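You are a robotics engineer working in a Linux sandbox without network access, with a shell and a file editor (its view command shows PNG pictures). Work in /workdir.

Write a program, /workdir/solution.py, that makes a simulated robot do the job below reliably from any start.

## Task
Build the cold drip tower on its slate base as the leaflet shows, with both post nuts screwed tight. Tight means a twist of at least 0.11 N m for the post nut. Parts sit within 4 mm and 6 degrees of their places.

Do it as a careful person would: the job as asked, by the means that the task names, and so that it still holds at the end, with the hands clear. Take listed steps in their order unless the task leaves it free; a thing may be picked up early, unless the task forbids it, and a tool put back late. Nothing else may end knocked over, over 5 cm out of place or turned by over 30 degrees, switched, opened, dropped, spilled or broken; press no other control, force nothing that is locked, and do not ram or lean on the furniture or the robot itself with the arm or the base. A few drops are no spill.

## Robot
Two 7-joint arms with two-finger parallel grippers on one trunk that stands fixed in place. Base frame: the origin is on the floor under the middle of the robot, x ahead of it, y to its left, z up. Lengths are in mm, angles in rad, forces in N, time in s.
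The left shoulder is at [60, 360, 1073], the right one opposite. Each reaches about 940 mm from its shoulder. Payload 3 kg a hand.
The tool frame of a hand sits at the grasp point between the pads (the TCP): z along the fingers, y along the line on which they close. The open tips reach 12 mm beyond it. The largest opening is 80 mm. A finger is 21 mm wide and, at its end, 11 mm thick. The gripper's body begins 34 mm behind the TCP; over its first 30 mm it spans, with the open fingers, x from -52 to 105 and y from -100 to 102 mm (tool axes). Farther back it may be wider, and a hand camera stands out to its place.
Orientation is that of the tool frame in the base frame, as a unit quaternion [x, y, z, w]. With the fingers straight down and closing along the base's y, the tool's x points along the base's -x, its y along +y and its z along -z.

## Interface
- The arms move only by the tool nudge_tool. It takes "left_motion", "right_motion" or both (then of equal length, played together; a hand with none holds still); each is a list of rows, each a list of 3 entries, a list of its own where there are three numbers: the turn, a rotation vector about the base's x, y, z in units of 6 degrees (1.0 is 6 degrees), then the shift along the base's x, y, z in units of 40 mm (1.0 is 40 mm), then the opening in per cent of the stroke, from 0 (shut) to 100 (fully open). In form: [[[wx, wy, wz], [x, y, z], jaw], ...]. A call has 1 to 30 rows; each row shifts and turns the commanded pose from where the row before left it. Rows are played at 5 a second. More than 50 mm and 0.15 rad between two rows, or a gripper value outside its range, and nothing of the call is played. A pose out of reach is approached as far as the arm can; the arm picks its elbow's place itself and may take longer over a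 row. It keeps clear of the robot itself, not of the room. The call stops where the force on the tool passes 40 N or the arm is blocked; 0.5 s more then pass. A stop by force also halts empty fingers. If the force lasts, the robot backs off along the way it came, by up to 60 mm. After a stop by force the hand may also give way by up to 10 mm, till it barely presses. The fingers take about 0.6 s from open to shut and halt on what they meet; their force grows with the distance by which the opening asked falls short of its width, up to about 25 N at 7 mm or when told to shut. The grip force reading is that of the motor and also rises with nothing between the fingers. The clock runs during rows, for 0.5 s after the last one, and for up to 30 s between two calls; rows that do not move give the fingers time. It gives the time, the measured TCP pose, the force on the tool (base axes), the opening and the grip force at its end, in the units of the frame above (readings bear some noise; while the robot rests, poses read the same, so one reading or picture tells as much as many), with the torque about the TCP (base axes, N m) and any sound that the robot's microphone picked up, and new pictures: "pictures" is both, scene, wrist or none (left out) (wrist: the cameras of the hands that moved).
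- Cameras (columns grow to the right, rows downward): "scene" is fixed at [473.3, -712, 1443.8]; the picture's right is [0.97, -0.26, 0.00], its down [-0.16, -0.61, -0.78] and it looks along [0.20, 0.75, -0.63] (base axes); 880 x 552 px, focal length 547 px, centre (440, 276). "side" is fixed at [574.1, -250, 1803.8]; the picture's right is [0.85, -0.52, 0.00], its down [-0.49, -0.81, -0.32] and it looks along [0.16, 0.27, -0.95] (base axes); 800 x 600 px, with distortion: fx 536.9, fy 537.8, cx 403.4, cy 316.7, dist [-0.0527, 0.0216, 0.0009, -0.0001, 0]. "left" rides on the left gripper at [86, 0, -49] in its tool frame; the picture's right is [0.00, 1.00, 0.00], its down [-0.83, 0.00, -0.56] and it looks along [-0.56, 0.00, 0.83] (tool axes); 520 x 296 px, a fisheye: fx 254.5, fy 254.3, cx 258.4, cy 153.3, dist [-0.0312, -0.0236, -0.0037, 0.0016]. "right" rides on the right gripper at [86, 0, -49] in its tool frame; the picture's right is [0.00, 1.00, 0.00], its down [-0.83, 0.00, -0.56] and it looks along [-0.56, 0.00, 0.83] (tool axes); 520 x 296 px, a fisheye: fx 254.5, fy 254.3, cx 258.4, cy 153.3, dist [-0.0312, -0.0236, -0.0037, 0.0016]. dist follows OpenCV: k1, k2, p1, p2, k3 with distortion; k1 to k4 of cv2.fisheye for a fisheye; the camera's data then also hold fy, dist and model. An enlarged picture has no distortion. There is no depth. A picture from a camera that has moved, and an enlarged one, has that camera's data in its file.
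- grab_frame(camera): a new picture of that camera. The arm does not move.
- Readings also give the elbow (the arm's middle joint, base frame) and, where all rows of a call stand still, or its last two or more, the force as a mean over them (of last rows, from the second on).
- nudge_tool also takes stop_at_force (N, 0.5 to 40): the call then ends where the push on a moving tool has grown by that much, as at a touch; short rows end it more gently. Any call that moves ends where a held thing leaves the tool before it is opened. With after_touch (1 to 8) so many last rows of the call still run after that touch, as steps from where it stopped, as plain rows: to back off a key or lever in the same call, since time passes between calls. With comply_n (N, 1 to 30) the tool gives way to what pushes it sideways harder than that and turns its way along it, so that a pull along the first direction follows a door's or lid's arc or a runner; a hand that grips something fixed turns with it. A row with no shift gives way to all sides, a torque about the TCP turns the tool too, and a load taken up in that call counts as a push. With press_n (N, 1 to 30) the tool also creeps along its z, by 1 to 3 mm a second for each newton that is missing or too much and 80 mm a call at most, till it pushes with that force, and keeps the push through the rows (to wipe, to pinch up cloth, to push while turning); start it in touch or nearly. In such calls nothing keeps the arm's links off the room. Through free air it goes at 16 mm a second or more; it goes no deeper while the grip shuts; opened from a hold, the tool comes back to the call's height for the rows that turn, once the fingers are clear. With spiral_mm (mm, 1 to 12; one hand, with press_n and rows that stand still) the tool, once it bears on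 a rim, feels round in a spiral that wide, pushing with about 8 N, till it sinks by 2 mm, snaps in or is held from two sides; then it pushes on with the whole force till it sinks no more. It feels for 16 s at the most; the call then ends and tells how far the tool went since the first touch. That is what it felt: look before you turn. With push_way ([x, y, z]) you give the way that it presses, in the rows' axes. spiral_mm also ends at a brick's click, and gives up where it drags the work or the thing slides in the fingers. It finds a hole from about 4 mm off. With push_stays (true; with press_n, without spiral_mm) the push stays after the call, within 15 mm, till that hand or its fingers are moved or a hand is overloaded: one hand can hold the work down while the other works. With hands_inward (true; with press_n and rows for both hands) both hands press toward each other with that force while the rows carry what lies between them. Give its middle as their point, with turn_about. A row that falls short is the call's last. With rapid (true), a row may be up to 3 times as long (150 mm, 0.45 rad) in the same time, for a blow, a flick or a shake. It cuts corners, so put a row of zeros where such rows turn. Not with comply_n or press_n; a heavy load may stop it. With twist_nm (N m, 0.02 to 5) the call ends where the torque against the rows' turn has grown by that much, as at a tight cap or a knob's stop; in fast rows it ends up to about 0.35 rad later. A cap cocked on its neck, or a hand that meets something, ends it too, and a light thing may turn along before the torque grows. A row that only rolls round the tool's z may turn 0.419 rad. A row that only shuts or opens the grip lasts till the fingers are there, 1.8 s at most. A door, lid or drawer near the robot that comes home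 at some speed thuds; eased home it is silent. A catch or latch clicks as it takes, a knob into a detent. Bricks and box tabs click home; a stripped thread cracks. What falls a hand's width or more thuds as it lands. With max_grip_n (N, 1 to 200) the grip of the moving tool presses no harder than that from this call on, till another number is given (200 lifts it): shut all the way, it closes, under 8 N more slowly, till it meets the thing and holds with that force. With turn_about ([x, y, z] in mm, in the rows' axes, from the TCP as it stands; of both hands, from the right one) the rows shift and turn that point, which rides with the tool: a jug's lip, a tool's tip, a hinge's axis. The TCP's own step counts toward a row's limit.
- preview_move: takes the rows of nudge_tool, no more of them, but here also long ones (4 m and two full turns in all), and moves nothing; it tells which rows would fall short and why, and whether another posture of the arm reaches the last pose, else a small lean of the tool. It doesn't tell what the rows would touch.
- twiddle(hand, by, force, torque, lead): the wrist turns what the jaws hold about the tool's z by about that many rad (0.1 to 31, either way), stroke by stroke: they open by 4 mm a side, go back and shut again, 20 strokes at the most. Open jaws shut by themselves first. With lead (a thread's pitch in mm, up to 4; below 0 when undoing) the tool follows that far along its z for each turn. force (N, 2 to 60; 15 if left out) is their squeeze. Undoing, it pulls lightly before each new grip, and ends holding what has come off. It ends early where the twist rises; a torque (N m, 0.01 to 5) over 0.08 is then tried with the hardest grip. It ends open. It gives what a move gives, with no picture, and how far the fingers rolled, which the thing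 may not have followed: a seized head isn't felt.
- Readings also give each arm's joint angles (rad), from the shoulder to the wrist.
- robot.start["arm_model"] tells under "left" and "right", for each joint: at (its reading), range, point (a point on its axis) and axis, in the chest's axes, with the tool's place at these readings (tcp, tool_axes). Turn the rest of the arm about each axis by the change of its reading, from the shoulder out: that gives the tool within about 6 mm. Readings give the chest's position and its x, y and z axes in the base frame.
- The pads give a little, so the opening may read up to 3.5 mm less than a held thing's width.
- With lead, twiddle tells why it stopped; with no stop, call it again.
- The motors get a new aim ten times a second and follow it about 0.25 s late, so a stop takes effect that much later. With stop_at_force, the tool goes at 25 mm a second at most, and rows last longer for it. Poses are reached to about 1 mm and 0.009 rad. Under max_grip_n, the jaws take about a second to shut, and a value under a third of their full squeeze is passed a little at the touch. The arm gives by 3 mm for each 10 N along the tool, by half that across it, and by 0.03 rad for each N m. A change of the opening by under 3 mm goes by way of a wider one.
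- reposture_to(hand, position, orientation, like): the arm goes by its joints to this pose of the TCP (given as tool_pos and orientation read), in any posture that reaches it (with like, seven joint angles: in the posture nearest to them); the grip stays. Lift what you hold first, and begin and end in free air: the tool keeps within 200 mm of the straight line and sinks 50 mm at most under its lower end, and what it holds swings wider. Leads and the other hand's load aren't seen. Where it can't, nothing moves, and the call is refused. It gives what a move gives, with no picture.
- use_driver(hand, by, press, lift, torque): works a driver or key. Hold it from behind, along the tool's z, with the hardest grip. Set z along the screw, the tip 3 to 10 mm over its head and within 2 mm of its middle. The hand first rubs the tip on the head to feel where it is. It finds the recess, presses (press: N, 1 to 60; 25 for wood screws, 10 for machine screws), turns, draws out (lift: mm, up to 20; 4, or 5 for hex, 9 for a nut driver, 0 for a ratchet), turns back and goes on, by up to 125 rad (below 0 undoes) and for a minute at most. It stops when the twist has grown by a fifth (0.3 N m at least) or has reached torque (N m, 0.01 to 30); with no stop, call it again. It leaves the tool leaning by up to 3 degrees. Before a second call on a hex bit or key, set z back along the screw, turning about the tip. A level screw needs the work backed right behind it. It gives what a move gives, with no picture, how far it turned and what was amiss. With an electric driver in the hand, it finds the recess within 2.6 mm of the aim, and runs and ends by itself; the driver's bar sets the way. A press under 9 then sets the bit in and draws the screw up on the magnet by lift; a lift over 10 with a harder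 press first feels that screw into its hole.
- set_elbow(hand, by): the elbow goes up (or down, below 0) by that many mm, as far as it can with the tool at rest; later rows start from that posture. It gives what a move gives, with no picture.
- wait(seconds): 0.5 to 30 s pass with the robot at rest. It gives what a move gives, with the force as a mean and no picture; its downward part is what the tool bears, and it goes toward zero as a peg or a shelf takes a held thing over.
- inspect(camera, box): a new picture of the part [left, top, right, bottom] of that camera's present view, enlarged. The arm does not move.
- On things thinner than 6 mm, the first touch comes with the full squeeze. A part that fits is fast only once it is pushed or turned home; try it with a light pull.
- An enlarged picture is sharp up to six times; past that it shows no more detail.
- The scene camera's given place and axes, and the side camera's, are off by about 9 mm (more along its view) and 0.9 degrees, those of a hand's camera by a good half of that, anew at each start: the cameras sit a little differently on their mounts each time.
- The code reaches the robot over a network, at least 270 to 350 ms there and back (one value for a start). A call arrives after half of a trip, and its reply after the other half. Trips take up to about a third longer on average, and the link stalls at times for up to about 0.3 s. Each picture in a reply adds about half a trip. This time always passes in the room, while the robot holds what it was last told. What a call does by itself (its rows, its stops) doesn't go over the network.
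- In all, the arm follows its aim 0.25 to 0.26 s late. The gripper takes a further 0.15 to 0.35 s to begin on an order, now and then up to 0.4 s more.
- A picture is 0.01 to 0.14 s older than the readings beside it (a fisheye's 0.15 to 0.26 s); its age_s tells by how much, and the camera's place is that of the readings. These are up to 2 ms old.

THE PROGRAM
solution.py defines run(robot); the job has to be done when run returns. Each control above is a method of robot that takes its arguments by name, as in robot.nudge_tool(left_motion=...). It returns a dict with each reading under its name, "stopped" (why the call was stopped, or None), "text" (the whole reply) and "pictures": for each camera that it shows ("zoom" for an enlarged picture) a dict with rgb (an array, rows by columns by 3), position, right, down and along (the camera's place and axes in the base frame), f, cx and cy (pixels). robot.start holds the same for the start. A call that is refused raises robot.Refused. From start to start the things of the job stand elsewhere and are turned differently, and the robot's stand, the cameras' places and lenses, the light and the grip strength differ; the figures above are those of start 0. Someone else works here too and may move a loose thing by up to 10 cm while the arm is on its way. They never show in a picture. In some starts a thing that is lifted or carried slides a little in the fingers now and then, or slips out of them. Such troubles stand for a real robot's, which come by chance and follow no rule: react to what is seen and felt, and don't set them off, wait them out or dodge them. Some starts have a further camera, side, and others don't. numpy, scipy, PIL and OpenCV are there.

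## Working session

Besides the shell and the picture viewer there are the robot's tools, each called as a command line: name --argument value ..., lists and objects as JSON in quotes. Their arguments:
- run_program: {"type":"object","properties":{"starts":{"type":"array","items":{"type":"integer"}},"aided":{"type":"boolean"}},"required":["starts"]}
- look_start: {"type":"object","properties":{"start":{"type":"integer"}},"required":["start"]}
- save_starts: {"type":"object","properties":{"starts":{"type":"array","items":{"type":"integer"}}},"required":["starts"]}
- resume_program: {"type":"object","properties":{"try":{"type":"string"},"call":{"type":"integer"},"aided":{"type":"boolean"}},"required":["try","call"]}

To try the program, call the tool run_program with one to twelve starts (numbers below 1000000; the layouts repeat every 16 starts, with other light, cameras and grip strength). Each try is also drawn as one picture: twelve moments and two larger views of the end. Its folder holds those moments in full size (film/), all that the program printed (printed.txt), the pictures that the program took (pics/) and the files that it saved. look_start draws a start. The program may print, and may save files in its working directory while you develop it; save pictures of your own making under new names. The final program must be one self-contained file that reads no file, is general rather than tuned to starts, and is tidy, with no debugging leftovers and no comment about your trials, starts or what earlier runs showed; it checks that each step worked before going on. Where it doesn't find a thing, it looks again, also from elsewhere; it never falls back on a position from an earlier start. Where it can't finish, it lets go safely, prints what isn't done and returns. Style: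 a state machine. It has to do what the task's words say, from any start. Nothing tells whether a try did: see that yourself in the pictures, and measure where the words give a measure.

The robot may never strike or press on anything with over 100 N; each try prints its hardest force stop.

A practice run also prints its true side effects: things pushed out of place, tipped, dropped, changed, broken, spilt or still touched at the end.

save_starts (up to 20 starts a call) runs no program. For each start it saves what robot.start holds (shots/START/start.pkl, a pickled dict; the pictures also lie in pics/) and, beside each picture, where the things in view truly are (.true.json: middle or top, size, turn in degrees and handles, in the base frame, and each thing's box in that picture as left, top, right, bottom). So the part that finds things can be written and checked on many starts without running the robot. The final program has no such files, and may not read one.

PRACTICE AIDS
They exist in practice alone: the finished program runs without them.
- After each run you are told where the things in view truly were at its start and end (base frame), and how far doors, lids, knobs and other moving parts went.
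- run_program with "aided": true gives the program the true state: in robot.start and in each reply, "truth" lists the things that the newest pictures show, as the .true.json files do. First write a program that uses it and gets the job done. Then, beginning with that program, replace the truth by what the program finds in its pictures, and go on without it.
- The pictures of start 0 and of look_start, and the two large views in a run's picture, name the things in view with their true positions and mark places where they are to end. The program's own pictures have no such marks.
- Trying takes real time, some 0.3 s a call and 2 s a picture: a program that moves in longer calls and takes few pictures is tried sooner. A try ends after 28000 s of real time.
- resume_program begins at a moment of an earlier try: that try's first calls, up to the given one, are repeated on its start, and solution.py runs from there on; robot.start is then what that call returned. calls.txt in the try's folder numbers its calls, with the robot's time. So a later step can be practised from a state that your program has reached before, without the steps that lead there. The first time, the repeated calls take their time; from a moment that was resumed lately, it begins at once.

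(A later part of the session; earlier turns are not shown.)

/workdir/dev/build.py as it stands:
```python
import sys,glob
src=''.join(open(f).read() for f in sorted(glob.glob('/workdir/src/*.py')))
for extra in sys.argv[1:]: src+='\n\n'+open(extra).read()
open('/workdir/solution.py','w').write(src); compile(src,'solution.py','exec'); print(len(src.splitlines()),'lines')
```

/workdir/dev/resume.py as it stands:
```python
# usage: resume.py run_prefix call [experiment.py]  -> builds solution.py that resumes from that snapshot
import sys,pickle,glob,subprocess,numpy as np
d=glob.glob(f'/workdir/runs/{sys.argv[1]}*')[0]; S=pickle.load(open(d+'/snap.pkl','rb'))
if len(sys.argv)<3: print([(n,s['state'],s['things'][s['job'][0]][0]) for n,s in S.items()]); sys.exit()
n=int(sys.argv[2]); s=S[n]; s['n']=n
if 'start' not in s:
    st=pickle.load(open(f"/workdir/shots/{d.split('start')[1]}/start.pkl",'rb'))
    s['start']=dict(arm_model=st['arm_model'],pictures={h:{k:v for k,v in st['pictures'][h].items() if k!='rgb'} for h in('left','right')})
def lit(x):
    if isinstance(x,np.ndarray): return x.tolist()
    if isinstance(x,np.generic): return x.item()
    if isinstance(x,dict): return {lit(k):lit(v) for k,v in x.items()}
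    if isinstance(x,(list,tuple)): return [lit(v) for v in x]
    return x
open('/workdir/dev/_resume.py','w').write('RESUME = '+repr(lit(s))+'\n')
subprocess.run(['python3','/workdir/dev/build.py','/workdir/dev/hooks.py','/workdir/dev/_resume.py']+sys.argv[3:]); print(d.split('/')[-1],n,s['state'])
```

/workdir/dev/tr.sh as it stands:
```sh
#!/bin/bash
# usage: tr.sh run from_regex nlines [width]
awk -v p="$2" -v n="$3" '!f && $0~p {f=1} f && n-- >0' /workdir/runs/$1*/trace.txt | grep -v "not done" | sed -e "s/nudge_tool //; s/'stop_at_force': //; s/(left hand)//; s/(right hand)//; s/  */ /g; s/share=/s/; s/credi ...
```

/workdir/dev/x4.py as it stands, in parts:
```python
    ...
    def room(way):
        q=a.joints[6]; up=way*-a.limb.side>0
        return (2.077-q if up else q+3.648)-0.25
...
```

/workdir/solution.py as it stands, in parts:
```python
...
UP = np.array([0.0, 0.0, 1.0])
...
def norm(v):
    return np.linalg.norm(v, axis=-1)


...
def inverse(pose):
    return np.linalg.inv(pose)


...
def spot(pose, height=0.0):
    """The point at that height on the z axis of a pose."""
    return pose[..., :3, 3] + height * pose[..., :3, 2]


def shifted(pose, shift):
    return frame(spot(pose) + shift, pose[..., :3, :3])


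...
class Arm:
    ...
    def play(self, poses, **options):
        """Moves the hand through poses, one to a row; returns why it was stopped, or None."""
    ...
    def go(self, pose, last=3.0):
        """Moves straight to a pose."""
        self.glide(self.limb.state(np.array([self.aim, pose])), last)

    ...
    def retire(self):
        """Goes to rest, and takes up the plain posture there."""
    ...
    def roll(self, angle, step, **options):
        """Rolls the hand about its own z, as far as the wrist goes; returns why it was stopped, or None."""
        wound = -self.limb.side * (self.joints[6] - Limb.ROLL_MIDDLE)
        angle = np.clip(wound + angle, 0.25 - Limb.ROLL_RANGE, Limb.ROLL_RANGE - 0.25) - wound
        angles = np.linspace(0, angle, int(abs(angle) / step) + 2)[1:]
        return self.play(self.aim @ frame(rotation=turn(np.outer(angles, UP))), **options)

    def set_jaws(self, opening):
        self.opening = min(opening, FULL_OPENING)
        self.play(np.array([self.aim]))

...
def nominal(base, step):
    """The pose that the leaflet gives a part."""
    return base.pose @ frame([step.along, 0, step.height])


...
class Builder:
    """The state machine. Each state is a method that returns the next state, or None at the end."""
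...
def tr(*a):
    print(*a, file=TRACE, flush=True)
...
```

View /workdir/dev/m.png

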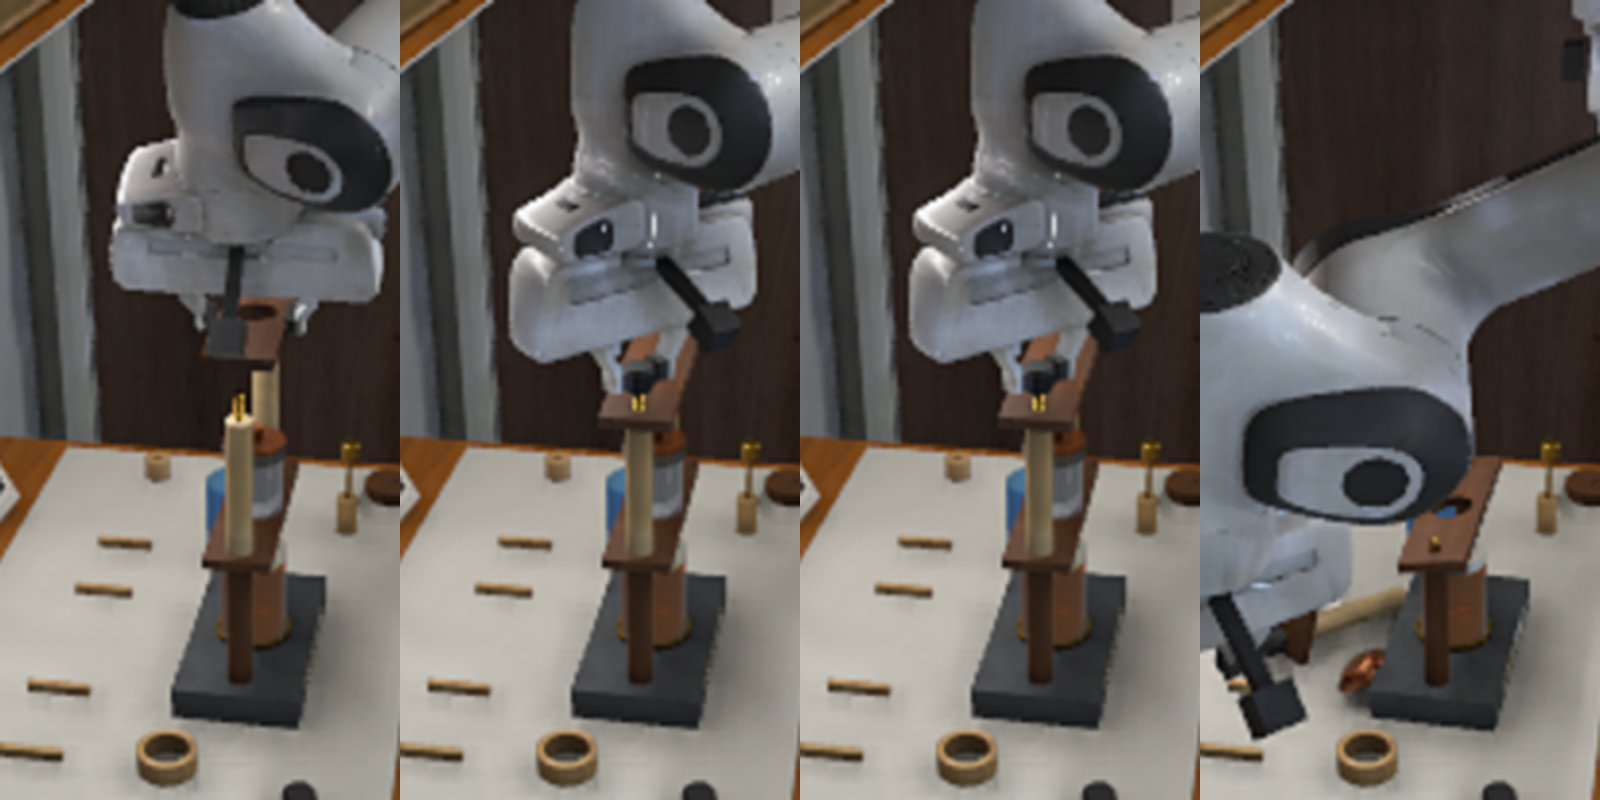

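```bash
cd /workdir && dev/tr.sh 015_start9 "^insert nut #341" 16 300; echo; dev/tr.sh 015_start9 "^insert nut #370" 16 300; echo; sed -n 55,200p runs/018_start9/trace.txt | grep -E ">>|heard|insert|PRINT" | cut -c1-200; echo;  sed -n 88,200p runs/017_start9/trace.txt | grep -E ">>|heard|insert|PRINT" | cut -c1-220
```

```text
insert nut #341 t=907.7 cpu=168 short=16.66 tool=[-38.5 -0.3 1.3]
 #342 {5} p=[662.0, 35.6, 1058.7] F=[1.0, -1.0, 0.7] M=[-0.05, -0.03, -0.01] gap=24.9 STOP 11 : FORCE | Q [0.997, 0.532, -0.651, 1.463, 0.328, 1.279, -0.361] ypr=[-38.5 -0.4 1.2]
screw nut #342 t=910.9 cpu=168 short=3.77 tool=[-38.5 -0.4 1.2]
 #343 twiddle {'hand': 'left', 'by': 31, 'lead': 1.25, 'torque': 0.2, 'force': 15} p=[661.2, 36.7, 1060.3] F=[-0.5, -0.3, 0.4] M=[0.0, -0.03, -0.01] gap=39.5 fingers rolled: 18.85 | strokes: 7
PRINT clock: 975.9
left_tool_pos: [661.2, 36.7, 1060.3]
left_orientation: [0.941, -0.337, -0.007, -0.004]
left_wrist_force: [-0.5, -0.3, 0.4]
left_mean force: [0.13, -0.02, 0.07]
left_moment: [0.0, -0.03, -0.01]
left_finger_gap: 39.5
left_grip_force: 0.0
left_joint angles: [0.08, 0.49, 0.527, 1.48, -0.257, 1.255, -3.19]
left_elbow: [268.2, 301.0, 1315.1]
right_tool_pos: [400.7, -479.9, 1081.6]
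right_orientation: [-0.002, 1.0, 0.001, -0.003]

insert nut #370 t=1223.1 cpu=172 short=16.29 tool=[146. -0. 0.5]
 #371 {5} p=[667.1, -115.4, 1058.8] F=[-0.2, 0.4, -1.0] M=[0.03, 0.03, 0.0] gap=25.4 STOP 12 : FORCE
screw nut #371 t=1226.3 cpu=172 short=4.39 tool=[146. -0.1 0.2]
 #372 twiddle {'hand': 'right', 'by': 31, 'lead': 1.25, 'torque': 0.2, 'force': 15} p=[665.3, -113.9, 1058.4] F=[-1.4, 0.0, -0.1] M=[0.0, -0.04, 0.01] gap=40.8 fingers rolled: 19.548 | strokes: 7
PRINT clock: 1292.7
left_tool_pos: [400.8, 480.3, 1080.8]
left_orientation: [0.003, 1.0, -0.003, 0.003]
left_wrist_force: [-0.2, -0.4, -0.2]
left_mean force: [-0.04, 0.11, -0.06]
left_moment: [-0.01, -0.01, -0.04]
left_finger_gap: 46.6
left_grip_force: 0.1
left_joint angles: [-0.787, -0.646, 0.401, 2.609, 0.269, 1.15, -0.576]
left_elbow: [-8.7, 244.4, 1371.8]
right_tool_pos: [665.3, -113.9, 1058.4]
right_orientation: [0.601, 0.799, -0.006, -0.002]

insert nut #350 t=1009.7 cpu=17 short=18.02 tool=[-93.8  -0.1   1.5]
    #351 nudge_tool {'stop_at_force': 5} p=[664.3, 35.0, 1057.6] F=[0.4, 0.3, 0.1] M=[-0.03, -0.01, 0.04] gap=25.1 heard: thud | stopped in row 10 (left hand): FORCE
>> start t 1012.5 z 1057.6 sw 11 [('pale p', [664.0, 33.0, 977.0], -91.0, 0), ('post n', [664.0, 33.0, 1051.0], 115.0, 0)]
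>> stroke 0 t 1025.3 z 1052.8 sw -2 [('pale p', [666.0, 33.0, 977.0], -97.0, 1), ('post n', [667.0, 33.0, 1050.0], -177.0, 1)]
>> stroke 1 t 1039.7 z 1049.5 sw -8 [('pale p', [667.0, 33.0, 977.0], -102.0, 1), ('post n', [667.0, 33.0, 1049.0], -106.0, 1)]
>> stroke 2 t 1054.1 z 1047.5 sw -10 [('pale p', [665.0, 33.0, 977.0], -109.0, 0), ('post n', [666.0, 33.0, 1048.0], -34.0, 0)]
>> stroke 3 t 1068.9 z 1047.8 sw -13 [('pale p', [666.0, 34.0, 977.0], -117.0, 1), ('post n', [666.0, 33.0, 1048.0], 37.0, 1)]
>> stroke 4 t 1083.3 z 1047.9 sw -16 [('pale p', [666.0, 33.0, 977.0], -125.0, 1), ('post n', [667.0, 33.0, 1047.0], 108.0, 1)]
>> stroke 5 t 1098.1 z 1048.2 sw -17 [('pale p', [666.0, 34.0, 977.0], -132.0, 1), ('post n', [667.0, 33.0, 1046.0], 179.0, 1)]
>> stroke 6 t 1112.5 z 1048.9 sw -20 [('pale p', [665.0, 34.0, 977.0], -135.0, 0), ('post n', [666.0, 34.0, 1045.0], -109.0, 0)]
>> stroke 7 t 1126.2 z 1049.0 sw -14 [('pale p', [666.0, 35.0, 977.0], -150.0, 1), ('post n', [667.0, 36.0, 1044.0], 39.0, 1)]
>> held t 1128.5 z 1049.0 sw -14 [('pale p', [666.0, 35.0, 977.0], -150.0, 1), ('post n', [667.0, 36.0, 1044.0], 39.0, 1)]
>> free t 1139.1 z 1053.5 sw 2 [('pale p', [665.0, 35.0, 977.0], -156.0, 1), ('post n', [665.0, 36.0, 1044.0], 32.0, 1)]
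>> free t 1141.5 z 1053.7 sw 2 [('pale p', [667.0, 34.0, 978.0], -159.0, 2), ('post n', [665.0, 35.0, 1045.0], 27.0, 2)]
>> free t 1143.9 z 1053.9 sw 0 [('pale p', [669.0, 34.0, 978.0], -161.0, 2), ('post n', [666.0, 35.0, 1045.0], 21.0, 2)]
>> open t 1145.8 z 1052.9 sw 1 [('pale p', [665.0, 33.0, 977.0], -140.0, 0), ('post n', [665.0, 33.0, 1044.0], 42.0, 0)]
>> open t 1149.3 z 1052.9 sw 1 [('pale p', [665.0, 33.0, 977.0], -140.0, 0), ('post n', [665.0, 33.0, 1044.0], 42.0, 0)]
>> up t 1152.2 z 1114.1 sw 2 [('pale p', [665.0, 33.0, 977.0], -140.0, 0), ('post n', [665.0, 33.0, 1044.0], 42.0, 0)]
PRINT not done: nut
PRINT not done: nut
PRINT not done: tank
PRINT not done: lid
PRINT not done: needle

insert nut #365 t=1076.5 cpu=16 short=18.84 tool=[-37.6  -0.2   0.9]
>> start z 1059.3 [('dark p', [665.0, 34.0, 837.0], -106.0, 0), ('pale p', [665.0, 34.0, 977.0], -92.0, 1), ('post n', [666.0, 33.0, 1052.0], 172.0, 1)]
>> open z 1059.3 [('dark p', [665.0, 34.0, 837.0], -106.0, 0), ('pale p', [664.0, 35.0, 977.0], -91.0, 0), ('post n', [664.0, 34.0, 1051.0], 172.0, 0)]
>> shut z 1053.2 [('dark p', [665.0, 34.0, 837.0], -106.0, 0), ('pale p', [665.0, 34.0, 977.0], -91.0, 1), ('post n', [666.0, 34.0, 1052.0], 172.0, 1)]
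>> free 1 z 1053.3 [('dark p', [665.0, 34.0, 837.0], -106.0, 0), ('pale p', [666.0, 34.0, 977.0], -148.0, 0), ('post n', [666.0, 34.0, 1051.0], 115.0, 0)]
>> free 1 z 1053.3 [('dark p', [665.0, 34.0, 837.0], -106.0, 0), ('pale p', [665.0, 33.0, 977.0], 155.0, 1), ('post n', [666.0, 33.0, 1052.0], 58.0, 1)]
>> press4 z 1053.1 [('dark p', [665.0, 34.0, 837.0], -106.0, 0), ('pale p', [665.0, 33.0, 977.0], 146.0, 1), ('post n', [666.0, 33.0, 1051.0], 0.0, 1)]
>> press10 z 1052.8 [('dark p', [665.0, 34.0, 837.0], -106.0, 0), ('pale p', [665.0, 33.0, 977.0], 146.0, 1), ('post n', [665.0, 32.0, 1051.0], -57.0, 1)]
>> open z 1052.9 [('dark p', [665.0, 34.0, 837.0], -106.0, 0), ('pale p', [664.0, 34.0, 977.0], 146.0, 0), ('post n', [664.0, 34.0, 1051.0], -57.0, 0)]
>> shut z 1048.2 [('dark p', [665.0, 34.0, 837.0], -106.0, 0), ('pale p', [666.0, 33.0, 977.0], 148.0, 2), ('post n', [669.0, 32.0, 1051.0], -55.0, 2)]
>> press10 z 1047.8 [('dark p', [665.0, 34.0, 837.0], -106.0, 1), ('pale p', [667.0, 33.0, 977.0], 144.0, 2), ('post n', [669.0, 32.0, 1051.0], -112.0, 2)]
>> press20 z 1046.8 [('dark p', [665.0, 34.0, 837.0], -106.0, 0), ('pale p', [667.0, 33.0, 977.0], 143.0, 2), ('post n', [668.0, 31.0, 1051.0], -168.0, 2)]
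>> press28 z 1046.8 [('dark p', [666.0, 33.0, 837.0], -108.0, 1), ('pale p', [669.0, 32.0, 977.0], 133.0, 1), ('post n', [669.0, 31.0, 1051.0], 136.0, 1)]
>> free z 1047.2 [('dark p', [666.0, 33.0, 837.0], -107.0, 1), ('pale p', [668.0, 32.0, 977.0], 133.0, 1), ('post n', [669.0, 31.0, 1050.0], 82.0, 1)]
>> pull z 1047.3 [('dark p', [665.0, 33.0, 837.0], -106.0, 0), ('pale p', [667.0, 32.0, 977.0], 134.0, 1), ('post n', [668.0, 31.0, 1050.0], 82.0, 1)]
PRINT not done: nut
PRINT not done: nut
PRINT not done: tank
PRINT not done: lid
PRINT not done: needle
```

View /workdir/runs/003_start10/leaf.png

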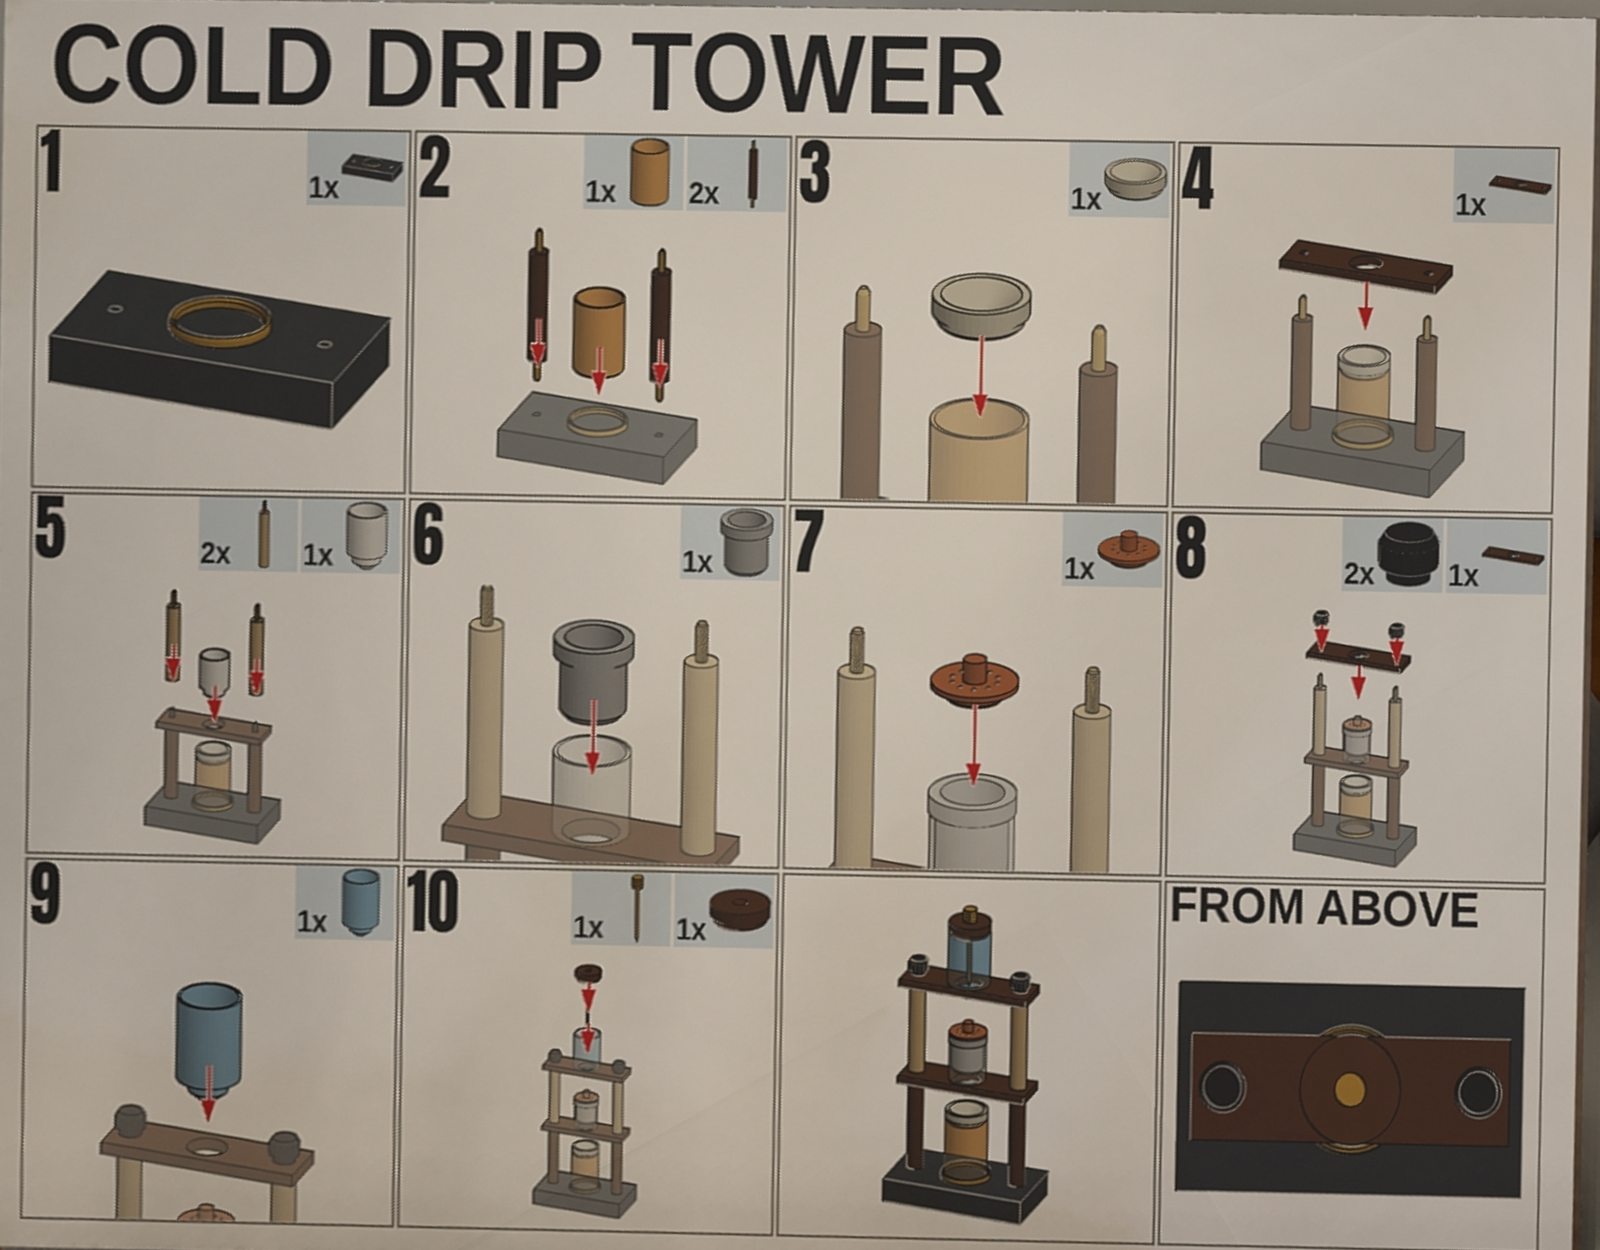

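```bash
cd /workdir
cat > dev/x6.py <<'E'
def EXPERIMENT(b):
    for a in b.arms:
        a.aim=a.tool; a.lag[:]=0; a.opening=80; a.set_jaws(80)
    for s,t in b.seated.items(): t.pose=nominal(b.room.base,s)
    a=b.arms[0]; a.go(shifted(a.aim,50*UP)); b.arms[1].go(b.arms[1].rest); a.retire()
    return b.choose
_ins=Builder.insert
def truth(b,label):
    a=b.job.arm; b.robot.grab_frame(camera=a.name); P=spot(b.job.target)
    T=[t for t in TAG['truth'] if (norm(np.array(t['centre'])[:2]-P[:2])<50 and t['centre'][2]>900) or t['name'] in('copper spreader','coffee basket') or (t['name']=='tower shelf' and t['centre'][2]>1000)]
    tr('>>',label,'z %.1f'%a.reading[2],[(t['name'][-4:],*[int(c) for c in t['centre']],int(t['yaw']),t['tilt']) for t in T])
    if any(t['tilt']>5 for t in T): raise SystemExit
def nutexp(b):
    j=b.job; a=j.arm; tr('RAW',TAG['truth'][0])
    seatpose=j.target@inverse(a.grip)   # overlap 6
    def to(overlap,step=1.5,**k):
        d=spot(seatpose)[2]+6-overlap-a.lag[2]-spot(a.aim)[2]; n=int(abs(d)/step)+1
        a.play(shifted(a.aim,np.outer(np.arange(1,n+1)/n,d*UP)),stop_at_force=k.get('f',8))
    truth(b,'start')
    for c in range(2):
        for o in (2,3,3.5,4,4.5,5,5.5,6,6.5,7,7.5,8):
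            to(o); truth(b,f'fine{c} {o}')
        to(4,f=15); truth(b,'up4'); to(-2,f=15); truth(b,'out')
        a.roll(0.9,0.1)
    for c in range(5):
        to(3); held=a.held; a.held=None; a.set_jaws(40); truth(b,f'drop{c}')
        to(7); a.set_jaws(0); truth(b,'shut'); to(-2,f=15); truth(b,'out'); a.roll(-0.7,0.1)
    for c in range(8):
        to(7,f=3.5); truth(b,f'cont{c}'); a.set_jaws(40); truth(b,'open'); a.set_jaws(0); to(-2,f=15); truth(b,'out'); a.roll(0.5,0.1)
    return None
def insert(self):
    if self.job.thing.kind=='nut':
        try: return nutexp(self)
        except SystemExit: return None
    return _ins(self)
Builder.insert=insert
E
python3 dev/resume.py 015_start9 304 dev/x6.py && tail -3 solution.py
```

```text
1932 lines
015_start9 304 approach
        except SystemExit: return None
    return _ins(self)
Builder.insert=insert
```

resume_program --try "015_start9" --call 342 --aided true

```text
start 9: the program ran to its end; ended at 1206 s after 211 calls; force stops 0; side effects: tower nut is still touched; picture: runs/020_start9/film.png
truly, at the start (base frame, mm): dark post middle [825.0, 285.0, 831.0], turned -90.0 degrees; pale post middle [745.0, 285.0, 819.0], turned -90.0 degrees; tower shelf middle [825.0, 85.0, 763.0], turned -90.0 degrees; dark post middle [825.0, -365.0, 831.0], turned -90.0 degrees; pale post middle [745.0, -365.0, 819.0], turned -90.0 degrees; tower shelf middle [825.0, -165.0, 763.0], turned -90.0 degrees; amber carafe middle [572.0, 315.0, 787.0], turned -13.0 degrees; carafe funnel middle [683.0, 289.0, 756.0], turned 12.0 degrees; brew glass middle [710.0, 125.0, 783.0], turned -90.0 degrees; coffee basket middle [559.0, -8.0, 772.0], turned 111.0 degrees; copper spreader middle [661.0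, -403.0, 759.0], turned -64.0 degrees; blue water tank middle [710.0, -205.0, 793.0], turned -90.0 degrees; tank lid middle [565.0, -360.0, 757.0], turned -131.0 degrees; drip needle middle [605.0, -281.0, 799.0], turned -90.0 degrees; post nut middle [815.0, 243.0, 758.0], turned 107.0 degrees; post nut middle [857.0, -285.0, 758.0], turned -90.0 degrees
truly, at the end (base frame, mm): dark post middle [664.0, 34.0, 837.0], turned -106.0 degrees; pale post middle [664.0, 35.0, 987.0], turned 137.0 degrees; tower shelf middle [663.0, -40.0, 1034.0], turned -89.0 degrees; dark post middle [665.0, -114.0, 837.0], turned -57.0 degrees; pale post middle [665.0, -114.0, 977.0], turned -90.0 degrees; tower shelf middle [665.0, -40.0, 901.0], turned -90.0 degrees; amber carafe middle [665.0, -40.0, 817.0], turned -13.0 degrees; carafe funnel middle [666.0, -41.0, 857.0], turned 117.0 degrees; brew glass middle [664.0, -41.0, 921.0], turned -56.0 degrees; coffee basket middle [664.0, -42.0, 942.0], turned 135.0 degrees; copper spreader middle [664.0, -43.0, 970.0], turned -128.0 degrees; blue water tank middle [710.0, -205.0, 793.0], turned -90.0 degrees; tank lid middle [565.0, -360.0, 757.0], turned -131.0 degrees; drip needle middle [605.0, -281.0, 799.0], turned -90.0 degrees; post nut middle [663.0, 34.0, 1061.0], turned 32.0 degrees; post nut middle [597.0, 160.0, 758.0], turned -65.0 degrees
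not done: nut, nut, tank, lid, needle
```

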